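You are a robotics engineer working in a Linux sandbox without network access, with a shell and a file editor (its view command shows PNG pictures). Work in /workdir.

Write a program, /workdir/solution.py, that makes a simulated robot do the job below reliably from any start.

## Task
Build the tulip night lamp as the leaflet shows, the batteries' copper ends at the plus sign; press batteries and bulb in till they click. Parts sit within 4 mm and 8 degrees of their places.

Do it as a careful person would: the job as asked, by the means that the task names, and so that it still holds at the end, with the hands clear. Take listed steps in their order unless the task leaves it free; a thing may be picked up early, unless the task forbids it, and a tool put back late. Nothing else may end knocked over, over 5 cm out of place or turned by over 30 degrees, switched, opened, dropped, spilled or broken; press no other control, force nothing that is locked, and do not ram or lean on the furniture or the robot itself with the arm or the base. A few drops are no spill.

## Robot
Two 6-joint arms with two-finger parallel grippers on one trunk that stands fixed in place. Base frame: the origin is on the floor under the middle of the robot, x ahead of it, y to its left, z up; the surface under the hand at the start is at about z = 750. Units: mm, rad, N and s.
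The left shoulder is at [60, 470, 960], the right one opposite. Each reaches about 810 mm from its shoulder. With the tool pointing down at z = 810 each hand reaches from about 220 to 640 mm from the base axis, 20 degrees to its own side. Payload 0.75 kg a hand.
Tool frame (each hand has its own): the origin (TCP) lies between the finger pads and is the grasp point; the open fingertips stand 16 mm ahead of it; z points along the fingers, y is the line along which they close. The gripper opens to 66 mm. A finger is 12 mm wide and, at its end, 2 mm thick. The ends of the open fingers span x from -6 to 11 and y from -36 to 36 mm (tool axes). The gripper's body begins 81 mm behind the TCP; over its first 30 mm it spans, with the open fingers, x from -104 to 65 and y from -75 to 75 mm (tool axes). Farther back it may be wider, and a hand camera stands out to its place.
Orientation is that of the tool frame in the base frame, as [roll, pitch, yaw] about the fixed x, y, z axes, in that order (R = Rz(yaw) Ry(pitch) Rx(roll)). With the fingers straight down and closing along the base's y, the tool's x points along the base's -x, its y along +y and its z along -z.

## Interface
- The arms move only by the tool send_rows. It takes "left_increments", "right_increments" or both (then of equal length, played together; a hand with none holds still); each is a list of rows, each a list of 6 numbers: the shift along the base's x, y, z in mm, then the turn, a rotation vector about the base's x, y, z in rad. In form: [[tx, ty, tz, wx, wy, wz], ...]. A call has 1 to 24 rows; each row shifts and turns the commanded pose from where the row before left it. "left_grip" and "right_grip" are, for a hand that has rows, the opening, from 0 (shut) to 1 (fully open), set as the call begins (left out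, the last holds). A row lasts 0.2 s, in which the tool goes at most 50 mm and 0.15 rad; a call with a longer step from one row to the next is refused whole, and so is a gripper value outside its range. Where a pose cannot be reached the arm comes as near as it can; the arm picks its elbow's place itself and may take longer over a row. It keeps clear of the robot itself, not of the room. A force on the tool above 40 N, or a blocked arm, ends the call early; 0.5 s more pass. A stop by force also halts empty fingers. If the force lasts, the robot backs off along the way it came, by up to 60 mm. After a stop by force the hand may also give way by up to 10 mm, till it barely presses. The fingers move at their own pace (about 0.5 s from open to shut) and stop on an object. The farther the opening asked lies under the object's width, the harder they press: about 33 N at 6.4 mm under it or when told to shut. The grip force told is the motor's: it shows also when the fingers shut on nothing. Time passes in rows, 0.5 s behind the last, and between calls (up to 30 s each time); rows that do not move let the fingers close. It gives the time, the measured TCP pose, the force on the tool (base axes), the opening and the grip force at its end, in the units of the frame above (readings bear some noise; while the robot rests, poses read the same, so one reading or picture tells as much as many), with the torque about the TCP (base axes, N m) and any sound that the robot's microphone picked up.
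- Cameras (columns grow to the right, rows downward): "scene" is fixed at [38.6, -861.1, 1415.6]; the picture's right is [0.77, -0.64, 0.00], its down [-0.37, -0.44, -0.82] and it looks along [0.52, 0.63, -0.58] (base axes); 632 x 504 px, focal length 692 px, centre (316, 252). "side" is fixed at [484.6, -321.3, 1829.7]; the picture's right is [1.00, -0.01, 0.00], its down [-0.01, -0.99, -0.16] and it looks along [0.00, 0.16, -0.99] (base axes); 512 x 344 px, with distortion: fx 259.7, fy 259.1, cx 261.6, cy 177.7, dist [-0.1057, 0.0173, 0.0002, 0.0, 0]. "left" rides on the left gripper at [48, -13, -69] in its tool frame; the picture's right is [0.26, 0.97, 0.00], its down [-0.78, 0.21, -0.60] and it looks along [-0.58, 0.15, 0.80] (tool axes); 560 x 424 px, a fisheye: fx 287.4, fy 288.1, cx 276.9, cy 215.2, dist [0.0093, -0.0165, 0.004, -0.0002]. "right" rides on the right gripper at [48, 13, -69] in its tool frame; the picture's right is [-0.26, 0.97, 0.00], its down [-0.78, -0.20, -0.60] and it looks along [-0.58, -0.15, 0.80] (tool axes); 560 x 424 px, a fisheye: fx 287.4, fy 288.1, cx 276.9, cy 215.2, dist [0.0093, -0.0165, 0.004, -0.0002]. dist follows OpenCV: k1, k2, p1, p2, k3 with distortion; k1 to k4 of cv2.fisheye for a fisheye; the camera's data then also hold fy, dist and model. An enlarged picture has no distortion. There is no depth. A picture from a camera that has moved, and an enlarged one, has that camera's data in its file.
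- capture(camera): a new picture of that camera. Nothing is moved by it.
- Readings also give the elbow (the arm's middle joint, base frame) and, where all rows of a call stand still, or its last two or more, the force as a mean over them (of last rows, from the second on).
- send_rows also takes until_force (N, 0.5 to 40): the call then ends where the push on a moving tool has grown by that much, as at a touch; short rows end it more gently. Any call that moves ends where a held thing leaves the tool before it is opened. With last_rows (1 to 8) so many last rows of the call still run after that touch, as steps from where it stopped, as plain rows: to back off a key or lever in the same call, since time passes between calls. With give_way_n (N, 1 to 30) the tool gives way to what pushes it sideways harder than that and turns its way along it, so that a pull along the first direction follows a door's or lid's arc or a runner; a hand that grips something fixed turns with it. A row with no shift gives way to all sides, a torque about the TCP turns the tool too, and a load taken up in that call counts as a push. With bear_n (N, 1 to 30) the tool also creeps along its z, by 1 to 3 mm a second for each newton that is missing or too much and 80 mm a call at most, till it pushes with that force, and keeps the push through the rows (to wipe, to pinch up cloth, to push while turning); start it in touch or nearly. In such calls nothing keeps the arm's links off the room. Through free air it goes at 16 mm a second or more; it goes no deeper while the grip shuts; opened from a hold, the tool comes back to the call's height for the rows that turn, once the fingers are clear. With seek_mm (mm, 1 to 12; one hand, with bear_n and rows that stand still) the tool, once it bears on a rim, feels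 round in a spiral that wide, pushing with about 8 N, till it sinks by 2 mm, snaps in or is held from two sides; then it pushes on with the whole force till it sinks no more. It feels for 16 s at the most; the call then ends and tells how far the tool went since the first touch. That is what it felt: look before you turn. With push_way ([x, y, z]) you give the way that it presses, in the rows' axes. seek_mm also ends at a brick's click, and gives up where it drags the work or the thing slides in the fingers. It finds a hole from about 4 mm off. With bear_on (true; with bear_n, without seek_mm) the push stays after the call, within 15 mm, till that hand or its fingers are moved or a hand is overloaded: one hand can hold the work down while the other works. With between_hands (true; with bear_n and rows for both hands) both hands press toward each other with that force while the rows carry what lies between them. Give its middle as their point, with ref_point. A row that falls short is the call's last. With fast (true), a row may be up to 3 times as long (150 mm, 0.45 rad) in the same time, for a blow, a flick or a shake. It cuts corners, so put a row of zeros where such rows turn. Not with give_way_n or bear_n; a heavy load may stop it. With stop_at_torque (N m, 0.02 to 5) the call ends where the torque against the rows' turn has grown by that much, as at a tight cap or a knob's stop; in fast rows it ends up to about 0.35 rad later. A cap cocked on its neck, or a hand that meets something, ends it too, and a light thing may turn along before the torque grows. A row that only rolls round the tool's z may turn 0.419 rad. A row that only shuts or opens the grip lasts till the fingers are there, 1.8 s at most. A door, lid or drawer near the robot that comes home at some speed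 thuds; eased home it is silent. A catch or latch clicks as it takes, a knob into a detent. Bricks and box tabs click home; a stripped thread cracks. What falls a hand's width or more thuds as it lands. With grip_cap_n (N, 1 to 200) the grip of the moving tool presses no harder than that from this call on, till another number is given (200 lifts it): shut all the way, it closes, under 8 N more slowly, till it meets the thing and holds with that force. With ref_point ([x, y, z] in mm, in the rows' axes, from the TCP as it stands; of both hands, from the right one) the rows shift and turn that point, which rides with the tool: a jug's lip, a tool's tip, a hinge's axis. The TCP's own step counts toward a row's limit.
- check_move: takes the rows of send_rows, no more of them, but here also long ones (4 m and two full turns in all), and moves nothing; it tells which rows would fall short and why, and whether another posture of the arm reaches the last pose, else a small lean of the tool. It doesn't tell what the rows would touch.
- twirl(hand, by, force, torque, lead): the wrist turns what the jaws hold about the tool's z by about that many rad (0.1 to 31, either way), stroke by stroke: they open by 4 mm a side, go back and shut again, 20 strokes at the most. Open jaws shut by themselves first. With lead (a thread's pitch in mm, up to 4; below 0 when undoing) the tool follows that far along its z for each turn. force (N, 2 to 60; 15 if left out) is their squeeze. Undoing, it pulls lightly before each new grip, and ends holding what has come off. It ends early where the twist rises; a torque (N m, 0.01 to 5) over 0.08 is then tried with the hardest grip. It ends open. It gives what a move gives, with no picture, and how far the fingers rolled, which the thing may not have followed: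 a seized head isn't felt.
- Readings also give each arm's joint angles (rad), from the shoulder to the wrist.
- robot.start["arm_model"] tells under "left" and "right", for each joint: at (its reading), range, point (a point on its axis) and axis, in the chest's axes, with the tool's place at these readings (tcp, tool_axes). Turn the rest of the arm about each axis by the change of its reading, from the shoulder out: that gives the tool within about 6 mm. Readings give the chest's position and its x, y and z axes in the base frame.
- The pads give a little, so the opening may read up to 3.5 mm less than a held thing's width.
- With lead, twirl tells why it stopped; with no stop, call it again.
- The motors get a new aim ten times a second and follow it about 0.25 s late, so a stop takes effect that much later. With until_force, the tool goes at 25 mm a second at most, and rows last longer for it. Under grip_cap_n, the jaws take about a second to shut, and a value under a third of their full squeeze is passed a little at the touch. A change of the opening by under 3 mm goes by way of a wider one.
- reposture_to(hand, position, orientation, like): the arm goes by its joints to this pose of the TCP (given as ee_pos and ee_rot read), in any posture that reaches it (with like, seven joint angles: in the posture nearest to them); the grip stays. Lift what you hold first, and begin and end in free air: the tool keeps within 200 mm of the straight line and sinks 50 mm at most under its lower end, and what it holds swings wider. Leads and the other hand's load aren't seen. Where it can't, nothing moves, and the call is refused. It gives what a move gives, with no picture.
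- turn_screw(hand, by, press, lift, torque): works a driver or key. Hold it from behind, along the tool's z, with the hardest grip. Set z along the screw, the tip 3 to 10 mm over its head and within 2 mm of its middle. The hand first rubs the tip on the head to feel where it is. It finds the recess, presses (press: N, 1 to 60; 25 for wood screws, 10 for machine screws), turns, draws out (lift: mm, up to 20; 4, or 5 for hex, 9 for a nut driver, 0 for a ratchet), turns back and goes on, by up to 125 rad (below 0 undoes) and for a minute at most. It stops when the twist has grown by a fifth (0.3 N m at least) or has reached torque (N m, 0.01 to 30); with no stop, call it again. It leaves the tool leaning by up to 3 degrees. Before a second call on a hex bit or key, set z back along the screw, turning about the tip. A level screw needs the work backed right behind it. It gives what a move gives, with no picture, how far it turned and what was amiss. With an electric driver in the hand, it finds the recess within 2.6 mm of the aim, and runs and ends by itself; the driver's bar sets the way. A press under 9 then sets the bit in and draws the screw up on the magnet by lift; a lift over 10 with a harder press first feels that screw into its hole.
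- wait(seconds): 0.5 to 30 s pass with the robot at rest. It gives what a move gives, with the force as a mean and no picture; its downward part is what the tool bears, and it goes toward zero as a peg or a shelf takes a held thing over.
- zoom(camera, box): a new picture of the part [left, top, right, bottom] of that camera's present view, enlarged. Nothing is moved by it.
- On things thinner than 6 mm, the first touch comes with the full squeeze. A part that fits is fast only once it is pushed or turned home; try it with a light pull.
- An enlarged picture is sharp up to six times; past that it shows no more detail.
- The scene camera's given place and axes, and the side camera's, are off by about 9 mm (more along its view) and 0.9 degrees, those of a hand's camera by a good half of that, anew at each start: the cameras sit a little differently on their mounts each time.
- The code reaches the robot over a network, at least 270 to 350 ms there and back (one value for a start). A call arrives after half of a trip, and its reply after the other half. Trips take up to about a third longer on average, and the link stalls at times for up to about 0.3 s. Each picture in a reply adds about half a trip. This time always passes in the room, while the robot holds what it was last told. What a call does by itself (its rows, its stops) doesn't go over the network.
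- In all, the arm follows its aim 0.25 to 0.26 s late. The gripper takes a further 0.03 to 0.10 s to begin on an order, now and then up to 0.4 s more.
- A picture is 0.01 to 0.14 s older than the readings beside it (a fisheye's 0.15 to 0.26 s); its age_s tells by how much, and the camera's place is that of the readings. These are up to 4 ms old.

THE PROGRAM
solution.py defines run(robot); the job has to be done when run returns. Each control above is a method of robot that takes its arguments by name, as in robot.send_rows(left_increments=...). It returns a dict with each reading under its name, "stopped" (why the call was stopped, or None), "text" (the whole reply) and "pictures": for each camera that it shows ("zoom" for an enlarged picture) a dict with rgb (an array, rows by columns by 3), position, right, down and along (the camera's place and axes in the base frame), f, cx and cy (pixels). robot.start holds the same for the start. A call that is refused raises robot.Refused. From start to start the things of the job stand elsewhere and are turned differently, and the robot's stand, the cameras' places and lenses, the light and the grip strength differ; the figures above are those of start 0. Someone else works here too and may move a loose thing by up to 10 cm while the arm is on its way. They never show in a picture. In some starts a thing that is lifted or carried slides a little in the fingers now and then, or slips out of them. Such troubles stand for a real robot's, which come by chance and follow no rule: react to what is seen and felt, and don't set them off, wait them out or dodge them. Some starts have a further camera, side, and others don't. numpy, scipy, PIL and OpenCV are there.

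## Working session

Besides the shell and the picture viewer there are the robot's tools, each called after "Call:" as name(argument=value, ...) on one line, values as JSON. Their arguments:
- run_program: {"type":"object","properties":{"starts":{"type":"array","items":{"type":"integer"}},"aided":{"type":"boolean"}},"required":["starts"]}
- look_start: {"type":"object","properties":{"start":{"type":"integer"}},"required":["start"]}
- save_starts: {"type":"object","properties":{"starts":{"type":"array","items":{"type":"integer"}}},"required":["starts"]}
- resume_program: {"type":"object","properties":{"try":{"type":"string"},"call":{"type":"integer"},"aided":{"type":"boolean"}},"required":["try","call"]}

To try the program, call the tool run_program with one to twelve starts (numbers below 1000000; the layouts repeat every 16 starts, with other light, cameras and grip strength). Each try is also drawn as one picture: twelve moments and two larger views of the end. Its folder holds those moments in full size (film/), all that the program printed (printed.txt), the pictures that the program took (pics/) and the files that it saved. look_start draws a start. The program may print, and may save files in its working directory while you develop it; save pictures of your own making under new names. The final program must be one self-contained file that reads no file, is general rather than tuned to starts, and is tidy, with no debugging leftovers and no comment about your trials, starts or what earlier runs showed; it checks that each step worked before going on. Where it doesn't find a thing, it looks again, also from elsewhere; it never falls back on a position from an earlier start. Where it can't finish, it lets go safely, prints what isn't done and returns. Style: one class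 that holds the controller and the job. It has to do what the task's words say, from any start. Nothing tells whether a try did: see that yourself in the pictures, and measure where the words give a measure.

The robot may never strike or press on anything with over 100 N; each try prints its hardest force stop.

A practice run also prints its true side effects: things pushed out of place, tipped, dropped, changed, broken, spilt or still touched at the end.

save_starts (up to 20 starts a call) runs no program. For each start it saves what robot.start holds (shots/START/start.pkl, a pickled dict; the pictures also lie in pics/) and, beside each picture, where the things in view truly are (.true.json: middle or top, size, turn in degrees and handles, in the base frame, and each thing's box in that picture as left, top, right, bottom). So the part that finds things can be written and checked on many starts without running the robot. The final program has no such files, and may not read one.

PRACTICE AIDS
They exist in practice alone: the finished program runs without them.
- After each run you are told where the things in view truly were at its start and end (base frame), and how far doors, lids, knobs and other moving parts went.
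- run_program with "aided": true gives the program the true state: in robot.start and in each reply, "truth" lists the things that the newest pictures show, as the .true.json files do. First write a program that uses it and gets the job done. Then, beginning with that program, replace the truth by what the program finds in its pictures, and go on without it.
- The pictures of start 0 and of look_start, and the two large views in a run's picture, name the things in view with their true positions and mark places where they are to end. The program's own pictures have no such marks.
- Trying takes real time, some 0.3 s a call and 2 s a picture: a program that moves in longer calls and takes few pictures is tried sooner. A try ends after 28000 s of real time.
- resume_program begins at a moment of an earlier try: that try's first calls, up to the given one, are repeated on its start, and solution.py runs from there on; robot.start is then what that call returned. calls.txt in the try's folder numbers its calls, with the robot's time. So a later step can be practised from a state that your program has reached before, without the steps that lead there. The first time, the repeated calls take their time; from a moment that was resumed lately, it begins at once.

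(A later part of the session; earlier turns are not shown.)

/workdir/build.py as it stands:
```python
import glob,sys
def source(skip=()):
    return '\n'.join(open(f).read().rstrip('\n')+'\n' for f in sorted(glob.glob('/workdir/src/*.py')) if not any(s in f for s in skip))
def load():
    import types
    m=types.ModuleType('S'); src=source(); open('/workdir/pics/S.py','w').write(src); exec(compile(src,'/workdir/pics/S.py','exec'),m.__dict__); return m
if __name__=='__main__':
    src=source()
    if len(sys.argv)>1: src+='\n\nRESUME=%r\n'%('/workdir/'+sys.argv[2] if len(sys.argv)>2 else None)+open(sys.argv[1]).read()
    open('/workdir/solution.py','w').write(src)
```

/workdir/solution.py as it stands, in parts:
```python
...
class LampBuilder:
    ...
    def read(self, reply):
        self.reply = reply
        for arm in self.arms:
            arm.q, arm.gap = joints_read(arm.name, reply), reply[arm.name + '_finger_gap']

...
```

```bash
cd /workdir && sed -n 371,730p src/f_job.py; cat src/g_run.py
```

```text
    def take_stock(self):
        """Calibrates both arms and finds everything on the table."""
        right, left = self.arms
        self.foot = self.landmark(right, 'foot')
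        self.calibrate(right, self.foot, 6)
        self.board = self.landmark(left, 'board')
        self.calibrate(left, self.board, 4)
        self.calibrate(left, self.foot, 2)
        self.board.T = self.board.mark.T
        leaflet, scores = new_thing('leaflet', LEAFLET_PLACES[0]), 0
        self.lamp = [self.foot]
        self.things += [self.foot, self.board, leaflet] + [new_thing('tulip', self.board.T @ pose(p=p)) for p in RACK]
        for view in self.survey([left, right]):
            scores += likeness(coarser(view, leaflet.T[:3, 3], 4), leaflet.shape, LEAFLET_PLACES, 10)
            leaflet.T = LEAFLET_PLACES[np.argmax(scores)]
            for kind in STOCK:
                while kind in self.missing() and (result := self.detect(view, kind)):
                    self.things.append(new_thing(kind, result.T))
            if not self.missing():
                break
        else:
            raise RuntimeError('not found: ' + ', '.join(self.missing()))
        self.things = [thing for thing in self.things if thing.kind != 'unseen']
        self.floor = TABLE + 12
        self.find(self.foot)

    def of_kind(self, kind):
        return [thing for thing in self.things if thing.kind == kind]

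    def missing(self):
        return [kind for kind, count in STOCK.items() if len(self.of_kind(kind)) < count]

    def put(self, thing, T):
        """Notes a thing's pose; the parts of the lamp keep together."""
        change = T @ inv(thing.T)
        for part in self.lamp if any(thing is part for part in self.lamp) else [thing]:
            part.T = change @ part.T

    def track(self, view, thing, error):
        """Refines the pose of a thing that is about where it was; tells whether it is, or None if out of view."""
        spreads = ON_TABLE if any(thing is part for part in self.lamp) else LOOSE
        result = fit([view] + thing.views, thing.shape, thing.T, error, spreads, self.hiding(thing))
        self.trace('fit', 'track', thing, result)
        if result.share > FAIR:
            self.put(thing, result.T)
        return result.share > FAIR if result.count > 25 else None

    def face(self, thing):
        """Brings a free camera close over a thing, with a clear line of sight from a new side."""
        point, options = middle_of(thing), []
        near, steep = 110 + thing.shape.radius, .97 if thing is self.foot else .85
        for arm in self.arms:
            for v in self.vantages(arm, point, near, near + 90) if arm.load is None else []:
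                line = point - v.ray * np.linspace(thing.shape.radius, v.reach, 16)[:, None]
                hidden = room(np.c_[line, np.linspace(.6 * thing.shape.radius, 5, 16)], self.besides(thing), 0).min() < 0
                stale = sum(5 * max(0, .9 - angle(v.ray, point - view.T[:3, 3])) + (view.arm is not arm)
                            for view in thing.views)
                effort = .3 * v.cost + .4 * abs(v.q - self.joints(arm)).max() + arm.parked + (arm.name == 'left')
                options.append((effort + 6 * abs(v.ray[2] + steep) + 4 * hidden + stale + v.reach / 100, arm, v))
        if not options:
            raise RuntimeError(f'the {thing.kind} is out of sight')
        _, arm, best = min(options, key=lambda option: option[0])
        self.park(arm.other)
        self.travel(arm, best.T, gap=OPEN)
        return arm

    def find(self, thing):
        """Makes sure where a thing is, a slim one from two sides, and searches the table if it is not there."""
        for attempt in range(6):
            thing.views = []
            view = self.look_at(self.face(thing), [thing], 20)
            result = recognise(view, thing.shape, [thing.T], 12, self.hiding(thing), LOOSE)
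            self.trace('fit', 'find', thing, result)
            if result.share > SURE - .04 * attempt:
                self.put(thing, result.T)
                if np.ptp(thing.shape.hull[:, 0]) > 50:
                    return
                thing.views = [view]
                view = self.look_at(self.face(thing), [thing], 14)
                if self.track(view, thing, 8):
                    return thing.views.append(view)
            result = self.detect(self.look(view.arm), thing.kind, thing)
            if attempt and not result:
                free = [arm for arm in self.arms if arm.load is None]
                result = next(filter(None, (self.detect(view, thing.kind, thing) for view in self.survey(free))), None)
            if result:
                self.put(thing, result.T)
        raise RuntimeError(f'the {thing.kind} was lost')

    # ------------------------------------------------------------ planning a move

    def ease(self, thing, T, height, skew=0.):
        """For each arm and hold: its cost with the part at T and height mm above, the tool's pose and the opening.

        With a skew, the fingers come down askew around a lying part and turn it as they close.
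        """
        ways, things = HANDLING[thing.kind].holds, self.besides(thing)
        if thing.shape.turns == ROUND:
            T = pose(frame(T[:3, 2], Z + .01 * X), T[:3, 3])
        poses = T @ pose(rot(X * skew), ways[0].point) @ pose(p=-ways[0].point) @ np.array(spins(thing.shape.turns))
        tools = (poses @ np.array([hold.T for hold in ways])[:, None]).reshape(-1, 4, 4)
        gaps = [min(OPEN, hold.gap + 32 * abs(np.tan(skew))) for hold in ways]
        found = []
        for arm in self.arms:
            costs = strain(arm.shoulder, tools) + strain(arm.shoulder, shifted(tools, Z * height)) + 8 * abs(skew)
            costs[(tools[:, 2, 2] > .05) | (abs(tools[:, 2, 1]) > .45)] = np.inf
            usable = np.flatnonzero(costs < np.inf)
            if len(usable):
                own = np.array([gripper(arm.name, round(gap)) for gap in gaps])[usable // len(poses)]
                balls = arm_balls(arm.shoulder, tools[usable], own)
                sizes = balls[..., 3]
                costs[usable] += 3 * np.maximum(0, .2 * sizes - room(balls, things, enough=10)).max(1)
                costs[usable] += 4 * np.max([np.maximum(0, 1 - room(balls + (0, 0, lift, 0), things) / (3 + .6 * sizes))
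                                             for lift in (4, 35)], (0, 2)) ** 2
            for hold, gap, row, options in zip(ways, gaps, costs.reshape(len(ways), -1), tools.reshape(len(ways), -1, 4, 4)):
                found.append(Record(arm=arm, hold=hold, gap=gap, cost=row.min(), tool=options[row.argmin()]))
        return found

    def stopovers(self, thing):
        """Poses in which a part could be laid down on free spots, of the table or the board, that both arms reach."""
        rest = thing.shape.rests[-1][0]
        rest = shifted(rest, -apply(rest, thing.shape.middle) * (1, 1, 0) - Z * apply(rest, thing.shape.hull)[:, 2].min())
        edge = min(apply(large.T, large.shape.hull)[:, 0].min() for large in (self.foot, self.board))
        spots = np.array(list(product(np.arange(edge + 25, 560, 15), range(-300, 301, 15), [TABLE])))
        spots[:, 2] += 8 * (abs(apply(inv(self.board.T), spots)[:, :2]) < np.array([110, 75]) - thing.shape.radius).all(1)
        around = spots[:, None] + np.array([turn[:3, 0] * r for turn in spins(12) for r in (10, 22, 34)]) + 3 * Z
        free = room(np.dstack([around, np.zeros(around.shape[:2])]), self.besides(thing), 0, 3).min(1) > 2
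        tall = room(np.c_[spots + 95 * Z, np.zeros(len(spots))], self.besides(thing), 0, 110)
        far = np.max([np.linalg.norm(spots[:, :2] - shoulder[:2], axis=1) for shoulder in SHOULDERS.values()], 0)
        merit = np.where(free, .7 * tall - np.maximum(far, 560), -np.inf)
        for _ in range(4):
            spot = spots[merit.argmax()]
            merit[np.linalg.norm(spots - spot, axis=1) < 60] = -np.inf
            yield from (shifted(turn @ rest, spot) for turn in spins(6))

    def choose(self, thing, goal, taking=None):
        """How to move a part next: straight to its goal, or first to a stopover if that is much easier.

        Ways of taking it that are given are good for the move to a stopover only.
        """
        style = HANDLING[thing.kind]

        def plan(taking, placing, final, extra=0.):
            a, b = min(zip(taking, placing), key=lambda pair: pair[0].cost + pair[1].cost + pair[0].hold.cost)
            return Record(arm=a.arm, hold=a.hold, gap=a.gap, cost=a.cost + b.cost + a.hold.cost + extra, final=final,
                          grasp=inv(thing.T) @ a.tool, goal=b.tool @ inv(a.hold.T))

        here, placing = self.ease(thing, thing.T, style.reach_in + 25), self.ease(thing, goal, style.hover)
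        best, taking = plan(here, placing, True), taking or here
        if best.cost < 6:
            return best
        if min(way.cost for way in taking) > 5 and thing.shape.turns == ROUND and abs(thing.T[2, 2]) < .5:
            askew = [self.ease(thing, thing.T, style.reach_in + 25, skew) for skew in (-1, -.7, -.35, .35, .7, 1)]
            taking = [min(ways, key=lambda way: way.cost) for ways in zip(taking, *askew)]
        least = min(way.cost for way in taking) + min(way.cost + way.hold.cost for way in placing) + 3
        for via in self.stopovers(thing):
            if best.cost < least + 2:
                break
            there = self.ease(thing, via, style.hover)
            best = min(best, plan(taking, there, False, plan(there, placing, True).cost + 3), key=lambda p: p.cost)
        return best

    # ------------------------------------------------------------ handling a part

    def pick(self, thing, plan):
        """Takes hold of a part and lifts it; tells whether it is in the hand."""
        arm, hold, style = plan.arm, plan.hold, HANDLING[thing.kind]
        before, pads = thing.T, apply(inv(hold.T), hold.point)
        self.park(arm.other)
        self.fly_in(arm, shifted(thing.T @ plan.grasp, Z * style.reach_in), 30, plan.gap)
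        if not self.track(self.look_at(arm, [thing], 10), thing, 4):
            return False
        shift, turn = misplacement(thing.shape, thing.T, before)
        goal = thing.T @ plan.grasp
        arrived = shift < 10 and turn < 10 and self.glide(arm, shifted(goal, Z * style.reach_in), pads, 1.)
        if arrived and self.sink(arm, goal, pads, 10) < 3:
            held = inv(self.tool(arm)) @ goal @ inv(hold.T)
            thing.views = []
            self.send(arm, np.zeros((4, 6)), 0)
            if abs(arm.gap - hold.width + 1.5) < 4.5:
                arm.load, arm.held = thing, shifted(held, -Y * apply(held, hold.point)[1])
                self.rise(arm, 45)
                return self.holding(arm, hold)
            self.send(arm, np.zeros((3, 6)), plan.gap)
        self.rise(arm, 40)
        return False

    def holding(self, arm, hold):
        """Whether the part is still in the hand; if not, it is taken to be on the table below."""
        if arm.gap > hold.width - 8:
            return True
        thing, arm.load = arm.load, None
        thing.T = self.tool(arm) @ arm.held
        thing.T = shifted(thing.T, Z * (TABLE - apply(thing.T, thing.shape.hull)[:, 2].min()))
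        return False

    def aim(self, arm, hold, anchor, error):
        """Measures the part in the hand, and the anchor below it if that is in view; tells whether they are there."""
        thing = arm.load
        others = self.hiding(thing)
        view = self.look_at(arm, [thing] + [anchor] * bool(anchor), 8)
        found = anchor is None or self.track(view, anchor, error) is not False
        pinch = apply(thing.T, hold.point)
        results = [fit([view], thing.shape, thing.T, error, IN_HAND, others)]
        if results[0].share < SURE:
            starts = [swung(thing.T, pinch, self.tool(arm)[:3, 1] * a) for a in np.arange(-8, 9) * .08]
            results += [fit([view], thing.shape, T, 4, LOOSE, others) for T in search(view, thing.shape, starts, 9, 3)]
        result = max(results, key=lambda r: r.share + .08 * (r is results[0]))
        self.trace('fit', 'held', thing, result)
        if result.share > .5:
            arm.held, thing.T = inv(self.tool(arm)) @ result.T, result.T
        return found and result.share > .5

    def press(self, arm, point, most):
        """Presses down at a point that rides with the tool, harder and harder until it clicks."""
        J = jacobian(arm.shoulder, self.joints(arm), apply(self.tool(arm), point))
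        row = jacobian(arm.shoulder, self.joints(arm)) @ (J.T @ np.r_[-2.5 * Z, 0, 0, 0] / STIFFNESS)
        for _ in range(0, most, 5):
            if self.clicked or self.send(arm, [row, row, np.zeros(6)]):
                break

    def place(self, thing, plan, anchor):
        """Carries the part in the hand to its goal and lets go; tells whether it got there."""
        arm, hold, style = plan.arm, plan.hold, HANDLING[thing.kind]
        seat = inv(anchor.T) @ plan.goal if anchor else plan.goal
        lead = thing.shape.middle if thing.kind == 'battery' or not anchor else np.zeros(3)
        within = style.within if anchor else 3

        def goal(height):
            return shifted((anchor.T @ seat if anchor else seat) @ inv(arm.held), Z * height)

        for attempt in range(5):
            self.fly_in(arm, goal(style.entry), style.hover - style.entry)
            if not self.holding(arm, hold):
                return False
            if not self.aim(arm, hold, anchor, 5):
                if anchor and attempt:
                    self.rise(arm, style.hover - style.entry)
                    self.find(self.foot)
                    self.park(arm.other)
                continue
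            if anchor and not (self.glide(arm, goal(style.entry + 7), apply(arm.held, lead), 3)
                               and self.aim(arm, hold, anchor, 2.5)):
                continue
            if not self.glide(arm, goal(style.entry), apply(arm.held, lead), within):
                continue
            left = self.sink(arm, goal(-2), apply(arm.held, lead), 6) - 2
            self.trace('sunk', left)
            if anchor and left < style.entry - 5:
                self.press(arm, apply(arm.held, lead), style.push)
            self.relax(arm)
            if not self.clicked:
                self.aim(arm, hold, anchor, 2.5)
            shift, turn = misplacement(thing.shape, self.tool(arm) @ arm.held, anchor.T @ seat if anchor else seat)
            self.trace('seated', shift, turn, self.clicked)
            if self.clicked or shift < (1.5 if anchor and style.push else 4 + within) and turn < 10:
                self.let_go(arm, hold.gap)
                return True
            self.rise(arm, style.hover - left)
            if not self.holding(arm, hold):
                return False
        raise RuntimeError(f'the {thing.kind} would not go into its place')

    def let_go(self, arm, gap):
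        self.send(arm, np.zeros((3, 6)), gap)
        thing, arm.load = arm.load, None
        thing.T = self.tool(arm) @ arm.held
        self.rise(arm, HANDLING[thing.kind].reach_in + 25)

    def install(self, thing, anchor, seat):
        """Brings a part to its seat, given in the anchor's frame, and checks that it sits there."""
        for _ in range(8):
            self.find(thing)
            if self.sits(thing, anchor.T @ seat):
                thing.views = []
                return self.lamp.append(thing)
            plan = self.choose(thing, anchor.T @ seat)
            self.trace('plan', thing, plan)
            if plan.cost == np.inf:
                raise RuntimeError(f'the {thing.kind} is out of reach')
            if self.pick(thing, plan) and self.place(thing, plan, anchor if plan.final else None) and plan.final:
                thing.T = anchor.T @ seat
                view = self.look_at(plan.arm, [thing, anchor], 8)
                seen = self.track(view, anchor, 3) is not False and self.track(view, thing, 4)
                self.trace('checked', seen, *misplacement(thing.shape, thing.T, anchor.T @ seat))
                if self.clicked or seen and self.sits(thing, anchor.T @ seat):
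                    thing.T = anchor.T @ seat if self.clicked else thing.T
                    return self.lamp.append(thing)
        raise RuntimeError(f'the {thing.kind} is not in its place')

    def sits(self, thing, seat):
        shift, turn = misplacement(thing.shape, thing.T, seat)
        return shift < (2 if HANDLING[thing.kind].push else 4) and turn < 7

    def make_room(self, thing, goal, coming):
        """Moves a part elsewhere if it could hardly be taken once a thing that is yet to come stands there."""
        for _ in range(3):
            taking = self.ease(thing, thing.T, HANDLING[thing.kind].reach_in + 25)
            self.things.append(coming)
            later = self.ease(thing, thing.T, HANDLING[thing.kind].reach_in + 25)
            cramped = min(way.cost for way in later) > min(way.cost for way in taking) + 3
            plan = cramped and self.choose(thing, goal, taking)
            self.things.pop()
            if not plan or plan.final:
                return
            if thing.views and self.pick(thing, plan) and self.place(thing, plan, None):
                return
            self.find(thing)

    # ------------------------------------------------------------ the leaflet's steps

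    def loose(self, kind):
        """The part of a kind that is farthest from the foot and not yet in the lamp."""
        parts = [thing for thing in self.of_kind(kind) if all(thing is not part for part in self.lamp)]
        return max(parts, key=lambda thing: np.linalg.norm(middle_of(thing) - middle_of(self.foot)))

    def build(self):
        self.take_stock()
        for y in (-21, 21):
            self.install(self.loose('battery'), self.foot, pose(frame(X, Z), (0, y, 19.2)))
        deck, dome, ring = (self.loose(kind) for kind in ('deck', 'dome', 'ring'))
        self.install(deck, self.foot, pose(p=Z * 30))
        self.install(self.loose('bulb'), deck, pose(p=Z * 10))
        for hole in sorted(DECK_HOLES, key=lambda hole: -np.linalg.norm(apply(deck.T, hole) - SHOULDERS['right'])):
            self.install(self.loose('tulip'), deck, pose(p=hole + Z * 4))
        coming = new_thing('dome', self.foot.T @ pose(p=Z * 34))
        self.make_room(ring, coming.T @ pose(p=Z * 143), coming)
        self.install(dome, self.foot, pose(p=Z * 34))
        dome.T = pose(frame(dome.T[:3, 2], self.foot.T[:3, 0]), dome.T[:3, 3])
        self.install(ring, dome, pose(p=Z * 143))

    def retire(self):
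        """Sets down whatever is still held, and takes the hands away."""
        for arm in self.arms:
            if arm.load:
                self.set_down(arm)
            self.park(arm)

    def set_down(self, arm):
        thing = arm.load
        spot = next(self.stopovers(thing))[:3, 3]
        thing.T = self.tool(arm) @ arm.held
        lowest = apply(thing.T, thing.shape.hull)[:, 2].min()
        goal = shifted(self.tool(arm), np.r_[spot[:2] - middle_of(thing)[:2], spot[2] - lowest])
        self.fly_in(arm, shifted(goal, 15 * Z), 40)
        self.sink(arm, shifted(goal, -15 * Z), np.zeros(3), 5)
        self.let_go(arm, OPEN)

    def undone(self):
        return [kind for kind, count in STOCK.items() if sum(part.kind == kind for part in self.lamp) < count]

    def trace(self, *what):
        pass

def run(robot):
    builder = LampBuilder(robot)
    try:
        builder.build()
    except (RuntimeError, robot.Refused) as trouble:
        print(f'Stopped: {trouble}. Not in the lamp: {", ".join(builder.undone())}.')
    builder.retire()
```

```bash
cd /workdir && python3 build.py trace.py && python3 -c "import ast;ast.parse(open('solution.py').read())" && cat dev.py ed.py
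```

```text
import build, pickle, numpy as np, cv2, time, sys
from PIL import Image
S=build.load(); globals().update({k:v for k,v in S.__dict__.items() if not k.startswith('__')})
np.set_printoptions(precision=2,suppress=True,linewidth=200,legacy='1.25')
def mkview(p,mask=None,T=None):
    m=np.zeros(p['rgb'].shape[:2],np.float32) if mask is None else mask.astype(np.float32)
    return Record(lens=lens_of(p),T=camera_of(p) if T is None else T,tone=cv2.GaussianBlur(p['rgb'].astype(np.float32),(0,0),.6),mask=m,rgb=p['rgb'])
def draw(v,edges,T=None,k=1,crop=None):
    im=cv2.resize((255*(np.clip(v.tone,0,255)/255)**.8).astype(np.uint8),None,fx=k,fy=k,interpolation=cv2.INTER_CUBIC)
    if edges is None: return im
    uv=pixels_of(v,apply(T,edges.points))
    for p,g in zip(uv,edges.good): cv2.circle(im,tuple(int(round(x)) for x in (p+.5)*k-.5),1,(0,255,255) if g else (255,0,0),-1)
    if crop:
        c=((uv.min(0)+uv.max(0))/2*k); r=max(np.ptp(uv,axis=0).max()*k*.6,30)
        im=cv2.warpAffine(im,np.array([[crop/2/r,0,crop/2-c[0]*crop/2/r],[0,crop/2/r,crop/2-c[1]*crop/2/r]]),(crop,crop),flags=cv2.INTER_AREA)
    return im
def sheet(ims,cols,name='pics/m.png'):
    h=max(i.shape[0] for i in ims); w=max(i.shape[1] for i in ims); M=np.zeros(((len(ims)+cols-1)//cols*h,cols*w,3),np.uint8)
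    for k,i in enumerate(ims): M[k//cols*h:k//cols*h+i.shape[0],k%cols*w:k%cols*w+i.shape[1]]=i
    Image.fromarray(M).save(name)
def tune(make,par,free,cases,spreads,rounds=3,reaches=(3,2,2),minshare=.6):
    """cases: list of [views,T]; refines parameters of make(**par)"""
    from scipy.spatial import cKDTree
    for it in range(rounds):
        shape=make(**par); alts=[make(**{**par,k:par[k]+.02}) for k in free]; H=np.eye(len(free))*.5; b=np.zeros(len(free)); sh=[]
        for c in cases:
            f=fit(c[0],shape,c[1],reaches,spreads); c[1]=f.T; sh.append(f.share)
            Hc=np.zeros((6+len(free),)*2); bc=np.zeros(6+len(free)); Hc[:6,:6]=np.diag(1/np.array(spreads,float)**2)
            for v,e,s in zip(c[0],f.edges,f.shares):
                if e is None or s<minshare: continue
                r,J=misfit(v,e,f.T); eye=apply(inv(f.T),v.T[:3,3]); cols=[]
                for a in alts:
                    P=outline(a,eye)[0]; d,i=cKDTree(P).query(e.points); cols.append(((P[i]-e.points)*J[:,:3]).sum(1)/.02*(d<.1))
                J=np.c_[J,np.array(cols).T]; w=np.minimum(3*e.worth,1)/(1+r**2)**2; Hc+=J.T@(J*w[:,None]); bc+=J.T@(w*r)
            g=Hc[6:,:6]@np.linalg.inv(Hc[:6,:6]); H+=Hc[6:,6:]-g@Hc[:6,6:]; b+=bc[6:]-g@bc[:6]
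        x=np.linalg.solve(H,b)
        for k,d in zip(free,x): par[k]=round(par[k]+float(np.clip(d,-1,1)),2)
        print('share %.2f'%np.mean(sh),{k:par[k] for k in free})
    return par

import json,glob
def loadpic(f):
    p=json.load(open(f[:-4]+'.json')); p['rgb']=np.array(Image.open(f).convert('RGB')); return p
class Fake:
    def __init__(s,start): s.start=start
def builder(start):
    return LampBuilder(Fake(pickle.load(open(f'shots/{start}/start.pkl','rb'))))
def review(b,hand,p):
    arm=b.arms[hand]; arm.q=inverse(hand,camera_of(p)@inv(arm.mount))
    class R:
        def zoom(s,**k): return dict(pictures=dict(zoom=p))
        def capture(s,**k): return dict(pictures={hand:p})
    b.robot=R(); return b.look(hand) if 'model' in p else b.look(hand,np.zeros(3),10)
def show(v,shape,T,k=1,crop=None,others=()):
    f=fit([v],shape,T,FINEST,[1e-3]*3+[1e-5]*3,others=others); return draw(v,f.edges[0],T,k,crop)
def rect(v,T,xr,yr,k=10,grid=5):
    xs=np.arange(xr[0],xr[1],1/k); ys=np.arange(yr[1],yr[0],-1/k)
    uv=pixels_of(v,apply(T,np.stack(np.broadcast_arrays(xs[None],ys[:,None],0.),-1))).astype(np.float32)
    im=(255*(np.clip(cv2.remap(v.tone,uv[...,0],uv[...,1],cv2.INTER_CUBIC),0,255)/255.)**.8).astype(np.uint8)
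    for x in range(int(np.ceil(xr[0]/grid))*grid,int(xr[1]),grid):
        for y in range(int(np.ceil(yr[0]/grid))*grid,int(yr[1]),grid):
            cv2.drawMarker(im,(int(round((x-xr[0])*k)),int(round((yr[1]-y)*k))),(0,255,255) if x%(2*grid)==0 and y%(2*grid)==0 else (0,100,255),cv2.MARKER_CROSS,5,1)
        if x%(2*grid)==0: cv2.putText(im,str(x),(int((x-xr[0])*k)-6,10),0,0.4,(255,255,0))
    for y in range(int(np.ceil(yr[0]/2/grid))*2*grid,int(yr[1]),2*grid): cv2.putText(im,str(y),(0,int((yr[1]-y)*k)+3),0,0.4,(255,255,0))
    return im
def side(v,T):
    a=T[:3,2]; n=v.T[:3,3]-T[:3,3]; n=unit(n-a*(n@a)); return pose(np.stack([np.cross(a,n),a,n],1),T[:3,3])
def drawfit(r,i,size=400):
    v,e=r.scaled[i],r.edges[i]
    return draw(v,e,shifted(r.T,r.slips[i]),max(1,int(900/v.tone.shape[0])),size) if e is not None else np.zeros((size,size,3),np.uint8)
def tune(make,par,free,cases,spreads,rounds=3,error=1.5,play=.7):
    from scipy.spatial import cKDTree
    for it in range(rounds):
        shape=make(**par); alts=[make(**{**par,k:par[k]+.02}) for k in free]; n=len(free); H=np.eye(n)*2.; b=np.zeros(n); sh=[]
        for c in cases:
            f=fit(c[0],shape,c[1],error,spreads,play=play); c[1]=f.T; sh+=f.shares; m=len(c[0])
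            Hc=np.zeros((n+6+3*m,)*2); bc=np.zeros(n+6+3*m); Hc[n:n+6,n:n+6]=np.diag(1/np.array(spreads,float)**2); Hc[n+6:,n+6:]=np.eye(3*m)/play**2*10
            for i,(v,e) in enumerate(zip(f.scaled,f.edges)):
                if e is None or f.shares[i]<.3: continue
                T=shifted(f.T,f.slips[i]); r,J=misfit(v,e,T); eye=apply(inv(T),v.T[:3,3]); A=np.zeros((len(r),n+6+3*m))
                for j,a in enumerate(alts):
                    P=outline(a,eye)[0]; d,k=cKDTree(P).query(e.points); A[:,j]=((P[k]-e.points)*J[:,:3]).sum(1)/.02*(d<.1)
                A[:,n:n+6]=J; A[:,n+6+3*i:n+9+3*i]=J[:,:3]; bc[n+6+3*i:n+9+3*i]-=f.T[:3,:3].T@f.slips[i]/play**2*10
                w=np.minimum(3*e.worth,1)/(1+(r/2.5)**2)**2; Hc+=A.T@(A*w[:,None]); bc+=A.T@(w*r)
            g=Hc[:n,n:]@np.linalg.inv(Hc[n:,n:]); H+=Hc[:n,:n]-g@Hc[n:,:n]; b+=bc[:n]-g@bc[n:]
        for k,d in zip(free,np.linalg.solve(H,b)): par[k]=round(par[k]+float(np.clip(d,-1,1)),2)
    print(np.round(sh,2),{k:par[k] for k in free})
    return par

def runview(run,n,S=None):
    """the view of look call n in a traced run"""
    V=pickle.load(open(f'runs/{run}/views.pkl','rb')); i=[k for k,v in enumerate(V) if v['n']==n][0]; r=V[i]
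    f=[f for f in sorted(glob.glob(f'runs/{run}/pics/*.png')) if '/000_' not in f][i]; p=loadpic(f); p0=loadpic(f'runs/{run}/pics/000_{r["hand"]}.png')
    v=Record(lens=lens_of(p),T=r['T'],tints={},tone=cv2.GaussianBlur(p['rgb']*colour_gains(p0['rgb']),(0,0),.6),rec=r,arm=r['hand'][0],q=r['q'],rgb=p['rgb'],whole='model' in p)
    tool=forward(SHOULDERS[r['hand']]+r['error'][12:],r['q']+r['error'][:6]); v.tool=tool
    m=finger_mask(lens_of(p0),inv(tool)@v.T,r['gap'],p0['rgb'].shape[:2])
    if not v.whole:
        grid=np.stack(np.meshgrid(np.arange(560),np.arange(560)),-1); m=sample(m,project(lens_of(p0),rays_of(v,grid)@v.T[:3,:3]),1.)
    v.mask=m; return v
import re
def rep(f,a,b,n=1):
    f='/workdir/src/'+f if '/' not in f and f[1]=='_' else f
    s=open(f).read(); assert s.count(a)>=1,('missing',a[:60]); assert n!=1 or s.count(a)==1,('many',a[:60]); open(f,'w').write(s.replace(a,b))
def fn(f,name,new):
    """replace a def (any indent) by new text ('' deletes)"""
    f='/workdir/src/'+f if '/' not in f and f[1]=='_' else f
    L=open(f).read().split('\n'); i=[k for k,l in enumerate(L) if re.match(r'\s*def %s\('%name,l)]; assert len(i)==1,(name,i); i=i[0]
    ind=len(L[i])-len(L[i].lstrip()); j=i+1
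    while j<len(L) and (not L[j].strip() or len(L[j])-len(L[j].lstrip())>ind): j+=1
    if new.strip():
        while not L[j-1].strip(): j-=1
        L[i:j]=new.strip('\n').split('\n')
    else: L[i:j]=[]
    open(f,'w').write('\n'.join(L))
```

Call:
run_program(starts=[11,12,2,4,5,7], aided=true)

```text
start 11: the program ran to its end; ended at 665 s after 268 calls; force stops 0; side effects: none; picture: runs/015_start11/film.png
truly, at the start (base frame, mm): wooden lamp foot middle [332.0, -251.0, 771.0], turned -3.0 degrees; green moss deck middle [321.0, -408.0, 770.0], turned 105.0 degrees; pink chenille tulip middle [377.0, 48.0, 810.0], turned -88.0 degrees; pink chenille tulip middle [379.0, -27.0, 810.0], turned -88.0 degrees; pink chenille tulip middle [382.0, -102.0, 810.0], turned -88.0 degrees; clear dome middle [425.0, -650.0, 842.0], turned -88.0 degrees; pink bow ring middle [452.0, -308.0, 757.0], turned -95.0 degrees; teal battery middle [513.0, -89.0, 757.0], turned 59.0 degrees; teal battery middle [464.0, -219.0, 757.0], turned -159.0 degrees; plug-in bulb middle [480.0, -156.0, 757.0], turned 36.0 degrees; tulip board middle [337.0, -28.0, 764.0], turned -88.0 degrees; green floral tape roll middle [510.0, 245.0, 756.0], turned -90.0 degrees; night lamp leaflet middle [686.0, -160.0, 926.0], turned -87.0 degrees; dome board middle [374.0, -544.0, 754.0], turned -98.0 degrees; pink pipe cleaner flower middle [608.0, 80.0, 769.0], turned -84.0 degrees; spare glue stick middle [475.0, 370.0, 753.0], turned -86.0 degrees
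truly, at the end (base frame, mm): wooden lamp foot middle [331.0, -250.0, 771.0], turned -3.0 degrees; green moss deck middle [332.0, -249.0, 792.0], turned 117.0 degrees; pink chenille tulip middle [378.0, 48.0, 810.0], turned -84.0 degrees; pink chenille tulip middle [380.0, -27.0, 810.0], turned -88.0 degrees; pink chenille tulip middle [382.0, -102.0, 810.0], turned -88.0 degrees; clear dome middle [425.0, -650.0, 842.0], turned -88.0 degrees; pink bow ring middle [452.0, -308.0, 757.0], turned -95.0 degrees; teal battery middle [330.0, -271.0, 769.0], turned -3.0 degrees; teal battery middle [333.0, -229.0, 769.0], turned -4.0 degrees; plug-in bulb middle [332.0, -249.0, 814.0], turned 30.0 degrees; tulip board middle [337.0, -28.0, 764.0], turned -88.0 degrees; green floral tape roll middle [510.0, 245.0, 756.0], turned -90.0 degrees; pink pipe cleaner flower middle [608.0, 80.0, 769.0], turned -84.0 degrees; spare glue stick middle [475.0, 370.0, 753.0], turned -86.0 degrees; night lamp leaflet middle [686.0, -160.0, 926.0], turned -87.0 degrees; pliers middle [548.0, 348.0, 758.0], turned -80.0 degrees
          ^^^^^^^^^^^^^^^^^^^^^^^^^^^^
Exception: dev abort

start 12: the program ran to its end; ended at 688 s after 286 calls; force stops 0; side effects: none; picture: runs/015_start12/film.png
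truly, at the start (base frame, mm): wooden lamp foot middle [478.0, -242.0, 771.0], turned -43.0 degrees; green moss deck middle [439.0, -491.0, 770.0], turned -1.0 degrees; pink chenille tulip middle [347.0, 82.0, 810.0], turned -80.0 degrees; pink chenille tulip middle [361.0, 9.0, 810.0], turned -80.0 degrees; pink chenille tulip middle [374.0, -65.0, 810.0], turned -80.0 degrees; clear dome middle [286.0, -589.0, 842.0], turned 75.0 degrees; pink bow ring middle [335.0, -176.0, 757.0], turned 162.0 degrees; teal battery middle [307.0, -61.0, 765.0], turned -164.0 degrees; teal battery middle [291.0, -343.0, 757.0], turned -133.0 degrees; plug-in bulb middle [333.0, -243.0, 757.0], turned 68.0 degrees; tulip board middle [319.0, 1.0, 764.0], turned -80.0 degrees; green floral tape roll middle [510.0, 245.0, 756.0], turned -90.0 degrees; dome board middle [355.0, -546.0, 754.0], turned -94.0 degrees; pink pipe cleaner flower middle [608.0, 80.0, 769.0], turned -84.0 degrees; night lamp leaflet middle [725.0, -144.0, 926.0], turned -88.0 degrees; spare glue stick middle [475.0, 370.0, 753.0], turned -86.0 degrees
truly, at the end (base frame, mm): wooden lamp foot middle [478.0, -241.0, 771.0], turned -43.0 degrees; green moss deck middle [480.0, -241.0, 792.0], turned 76.0 degrees; pink chenille tulip middle [348.0, 80.0, 810.0], turned -73.0 degrees; pink chenille tulip middle [362.0, 9.0, 810.0], turned -80.0 degrees; pink chenille tulip middle [375.0, -65.0, 810.0], turned -79.0 degrees; clear dome middle [286.0, -589.0, 842.0], turned 75.0 degrees; pink bow ring middle [335.0, -176.0, 757.0], turned 162.0 degrees; teal battery middle [464.0, -256.0, 769.0], turned -43.0 degrees; teal battery middle [493.0, -226.0, 769.0], turned -43.0 degrees; plug-in bulb middle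 [479.0, -241.0, 814.0], turned -174.0 degrees; tulip board middle [319.0, 2.0, 764.0], turned -80.0 degrees; green floral tape roll middle [510.0, 245.0, 756.0], turned -90.0 degrees; spare glue stick middle [475.0, 370.0, 753.0], turned -86.0 degrees; pliers middle [548.0, 348.0, 758.0], turned -80.0 degrees; pink pipe cleaner flower middle [608.0, 80.0, 769.0], turned -84.0 degrees; yellow pipe cleaner flower middle [603.0, 181.0, 769.0], turned -86.0 degrees
          ^^^^^^^^^^^^^^^^^^^^^^^^^^^^
Exception: dev abort

start 2: the program ran to its end; ended at 1069 s after 424 calls; force stops 0; side effects: none; picture: runs/015_start2/film.png
truly, at the start (base frame, mm): wooden lamp foot middle [489.0, -175.0, 771.0], turned -88.0 degrees; green moss deck middle [461.0, -371.0, 770.0], turned -113.0 degrees; pink chenille tulip middle [462.0, 117.0, 810.0], turned -87.0 degrees; pink chenille tulip middle [466.0, 42.0, 810.0], turned -87.0 degrees; pink chenille tulip middle [469.0, -33.0, 810.0], turned -87.0 degrees; clear dome middle [452.0, -523.0, 842.0], turned 63.0 degrees; pink bow ring middle [356.0, -162.0, 757.0], turned 1.0 degrees; teal battery middle [411.0, 173.0, 762.0], turned -102.0 degrees; teal battery middle [412.0, 242.0, 757.0], turned -13.0 degrees; plug-in bulb middle [589.0, -319.0, 757.0], turned 134.0 degrees; tulip board middle [423.0, 40.0, 764.0], turned -87.0 degrees; dome board middle [451.0, -432.0, 754.0], turned -97.0 degrees; night lamp leaflet middle [727.0, -105.0, 926.0], turned -97.0 degrees; green floral tape roll middle [610.0, 295.0, 756.0], turned -90.0 degrees
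truly, at the end (base frame, mm): wooden lamp foot middle [489.0, -174.0, 771.0], turned -88.0 degrees; green moss deck middle [489.0, -175.0, 792.0], turned -87.0 degrees; pink chenille tulip middle [463.0, 117.0, 810.0], turned -78.0 degrees; pink chenille tulip middle [466.0, 38.0, 810.0], turned -90.0 degrees; pink chenille tulip middle [471.0, -34.0, 810.0], turned -88.0 degrees; clear dome middle [452.0, -523.0, 842.0], turned 63.0 degrees; pink bow ring middle [356.0, -162.0, 757.0], turned 1.0 degrees; teal battery middle [468.0, -174.0, 769.0], turned -88.0 degrees; teal battery middle [510.0, -173.0, 769.0], turned -89.0 degrees; plug-in bulb middle [489.0, -175.0, 814.0], turned -155.0 degrees; tulip board middle [423.0, 39.0, 764.0], turned -88.0 degrees; green floral tape roll middle [610.0, 295.0, 756.0], turned -90.0 degrees; night lamp leaflet middle [733.0, -101.0, 926.0], turned -94.0 degrees; spare glue stick middle [575.0, 420.0, 753.0], turned -86.0 degrees; pliers middle [648.0, 398.0, 758.0], turned -80.0 degrees; pink pipe cleaner flower middle [708.0, 130.0, 769.0], turned -84.0 degrees
          ^^^^^^^^^^^^^^^^^^^^^^^^^^^^
Exception: dev abort

start 4: the program ran to its end; ended at 923 s after 370 calls; force stops 0; side effects: none; picture: runs/015_start4/film.png
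truly, at the start (base frame, mm): wooden lamp foot middle [292.0, -141.0, 771.0], turned -162.0 degrees; green moss deck middle [282.0, -330.0, 770.0], turned 128.0 degrees; pink chenille tulip middle [356.0, 172.0, 810.0], turned -87.0 degrees; pink chenille tulip middle [360.0, 97.0, 810.0], turned -87.0 degrees; pink chenille tulip middle [364.0, 22.0, 810.0], turned -87.0 degrees; clear dome middle [300.0, -516.0, 842.0], turned -6.0 degrees; pink bow ring middle [480.0, -158.0, 757.0], turned -94.0 degrees; teal battery middle [271.0, 212.0, 765.0], turned 58.0 degrees; teal battery middle [418.0, 81.0, 762.0], turned -11.0 degrees; plug-in bulb middle [286.0, 154.0, 765.0], turned 4.0 degrees; tulip board middle [318.0, 95.0, 764.0], turned -87.0 degrees; dome board middle [317.0, -404.0, 754.0], turned -92.0 degrees; green floral tape roll middle [510.0, 345.0, 756.0], turned -90.0 degrees; night lamp leaflet middle [741.0, -47.0, 926.0], turned -89.0 degrees; pink pipe cleaner flower middle [608.0, 180.0, 769.0], turned -84.0 degrees
truly, at the end (base frame, mm): wooden lamp foot middle [292.0, -141.0, 771.0], turned -162.0 degrees; green moss deck middle [293.0, -141.0, 792.0], turned -162.0 degrees; pink chenille tulip middle [353.0, 179.0, 810.0], turned -92.0 degrees; pink chenille tulip middle [355.0, 99.0, 810.0], turned -89.0 degrees; pink chenille tulip middle [360.0, 23.0, 810.0], turned -87.0 degrees; clear dome middle [300.0, -516.0, 842.0], turned -6.0 degrees; pink bow ring middle [480.0, -158.0, 757.0], turned -94.0 degrees; teal battery middle [286.0, -121.0, 769.0], turned -162.0 degrees; teal battery middle [299.0, -161.0, 770.0], turned -162.0 degrees; plug-in bulb middle [293.0, -141.0, 814.0], turned -80.0 degrees; tulip board middle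 [316.0, 100.0, 764.0], turned -89.0 degrees; green floral tape roll middle [510.0, 345.0, 756.0], turned -90.0 degrees; dome board middle [317.0, -404.0, 754.0], turned -92.0 degrees; spare glue stick middle [475.0, 470.0, 753.0], turned -86.0 degrees; pliers middle [548.0, 448.0, 758.0], turned -80.0 degrees; pink pipe cleaner flower middle [608.0, 180.0, 769.0], turned -84.0 degrees
          ^^^^^^^^^^^^^^^^^^^^^^^^^^^^
Exception: dev abort

start 5: the program ran to its end; ended at 313 s after 158 calls; force stops 0; side effects: none; picture: runs/015_start5/film.png
truly, at the start (base frame, mm): wooden lamp foot middle [482.0, -217.0, 771.0], turned 79.0 degrees; green moss deck middle [416.0, -392.0, 770.0], turned 18.0 degrees; pink chenille tulip middle [343.0, 150.0, 810.0], turned -83.0 degrees; pink chenille tulip middle [353.0, 76.0, 810.0], turned -83.0 degrees; pink chenille tulip middle [363.0, 1.0, 810.0], turned -83.0 degrees; clear dome middle [460.0, -567.0, 841.0], turned -18.0 degrees; pink bow ring middle [286.0, -292.0, 757.0], turned -31.0 degrees; teal battery middle [251.0, -169.0, 757.0], turned -81.0 degrees; teal battery middle [412.0, 69.0, 762.0], turned 10.0 degrees; plug-in bulb middle [276.0, 160.0, 765.0], turned 87.0 degrees; tulip board middle [311.0, 70.0, 764.0], turned -83.0 degrees; green floral tape roll middle [510.0, 295.0, 756.0], turned -90.0 degrees; dome board middle [357.0, -475.0, 754.0], turned -88.0 degrees; night lamp leaflet middle [721.0, -102.0, 926.0], turned -89.0 degrees; pink pipe cleaner flower middle [608.0, 130.0, 769.0], turned -84.0 degrees
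truly, at the end (base frame, mm): wooden lamp foot middle [482.0, -217.0, 771.0], turned 79.0 degrees; green moss deck middle [416.0, -392.0, 770.0], turned 18.0 degrees; pink chenille tulip middle [343.0, 150.0, 810.0], turned -83.0 degrees; pink chenille tulip middle [353.0, 76.0, 810.0], turned -83.0 degrees; pink chenille tulip middle [363.0, 1.0, 810.0], turned -83.0 degrees; clear dome middle [460.0, -567.0, 841.0], turned -18.0 degrees; pink bow ring middle [286.0, -292.0, 757.0], turned -31.0 degrees; teal battery middle [251.0, -169.0, 757.0], turned -81.0 degrees; teal battery middle [412.0, 69.0, 762.0], turned 10.0 degrees; plug-in bulb middle [276.0, 160.0, 765.0], turned 87.0 degrees; tulip board middle [311.0, 70.0, 764.0], turned -83.0 degrees; dome board middle [357.0, -475.0, 754.0], turned -88.0 degrees; green floral tape roll middle [510.0, 295.0, 756.0], turned -90.0 degrees
          ^^^^^^^^^^^^^^^^^^^^^^^^^^^^
Exception: dev abort

start 7: the program ran to its end; ended at 746 s after 312 calls; force stops 0; side effects: none; picture: runs/015_start7/film.png
truly, at the start (base frame, mm): wooden lamp foot middle [495.0, -137.0, 771.0], turned -180.0 degrees; green moss deck middle [327.0, -336.0, 770.0], turned -157.0 degrees; pink chenille tulip middle [340.0, 116.0, 810.0], turned -91.0 degrees; pink chenille tulip middle [339.0, 41.0, 810.0], turned -91.0 degrees; pink chenille tulip middle [338.0, -34.0, 810.0], turned -91.0 degrees; clear dome middle [546.0, -305.0, 834.0], turned 91.0 degrees; pink bow ring middle [344.0, -136.0, 757.0], turned 0.0 degrees; teal battery middle [281.0, -6.0, 765.0], turned -91.0 degrees; teal battery middle [384.0, 307.0, 757.0], turned -145.0 degrees; plug-in bulb middle [355.0, -227.0, 761.0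], turned 13.0 degrees; tulip board middle [297.0, 41.0, 764.0], turned -91.0 degrees; dome board middle [335.0, -389.0, 754.0], turned -96.0 degrees; night lamp leaflet middle [722.0, -42.0, 926.0], turned -89.0 degrees
truly, at the end (base frame, mm): wooden lamp foot middle [494.0, -137.0, 771.0], turned -180.0 degrees; green moss deck middle [494.0, -137.0, 792.0], turned -59.0 degrees; pink chenille tulip middle [340.0, 117.0, 810.0], turned -89.0 degrees; pink chenille tulip middle [340.0, 41.0, 810.0], turned -90.0 degrees; pink chenille tulip middle [339.0, -33.0, 810.0], turned -90.0 degrees; clear dome middle [546.0, -305.0, 834.0], turned 91.0 degrees; pink bow ring middle [344.0, -136.0, 757.0], turned 0.0 degrees; teal battery middle [494.0, -158.0, 769.0], turned -180.0 degrees; teal battery middle [494.0, -116.0, 769.0], turned 179.0 degrees; plug-in bulb middle [494.0, -138.0, 814.0], turned 67.0 degrees; tulip board middle [296.0, 42.0, 764.0], turned -90.0 degrees; green floral tape roll middle [510.0, 345.0, 756.0], turned -90.0 degrees; spare glue stick middle [475.0, 470.0, 753.0], turned -86.0 degrees; pink pipe cleaner flower middle [608.0, 180.0, 769.0], turned -84.0 degrees; night lamp leaflet middle [722.0, -42.0, 926.0], turned -89.0 degrees; pliers middle [548.0, 448.0, 758.0], turned -80.0 degrees
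          ^^^^^^^^^^^^^^^^^^^^^^^^^^^^
Exception: dev abort
```

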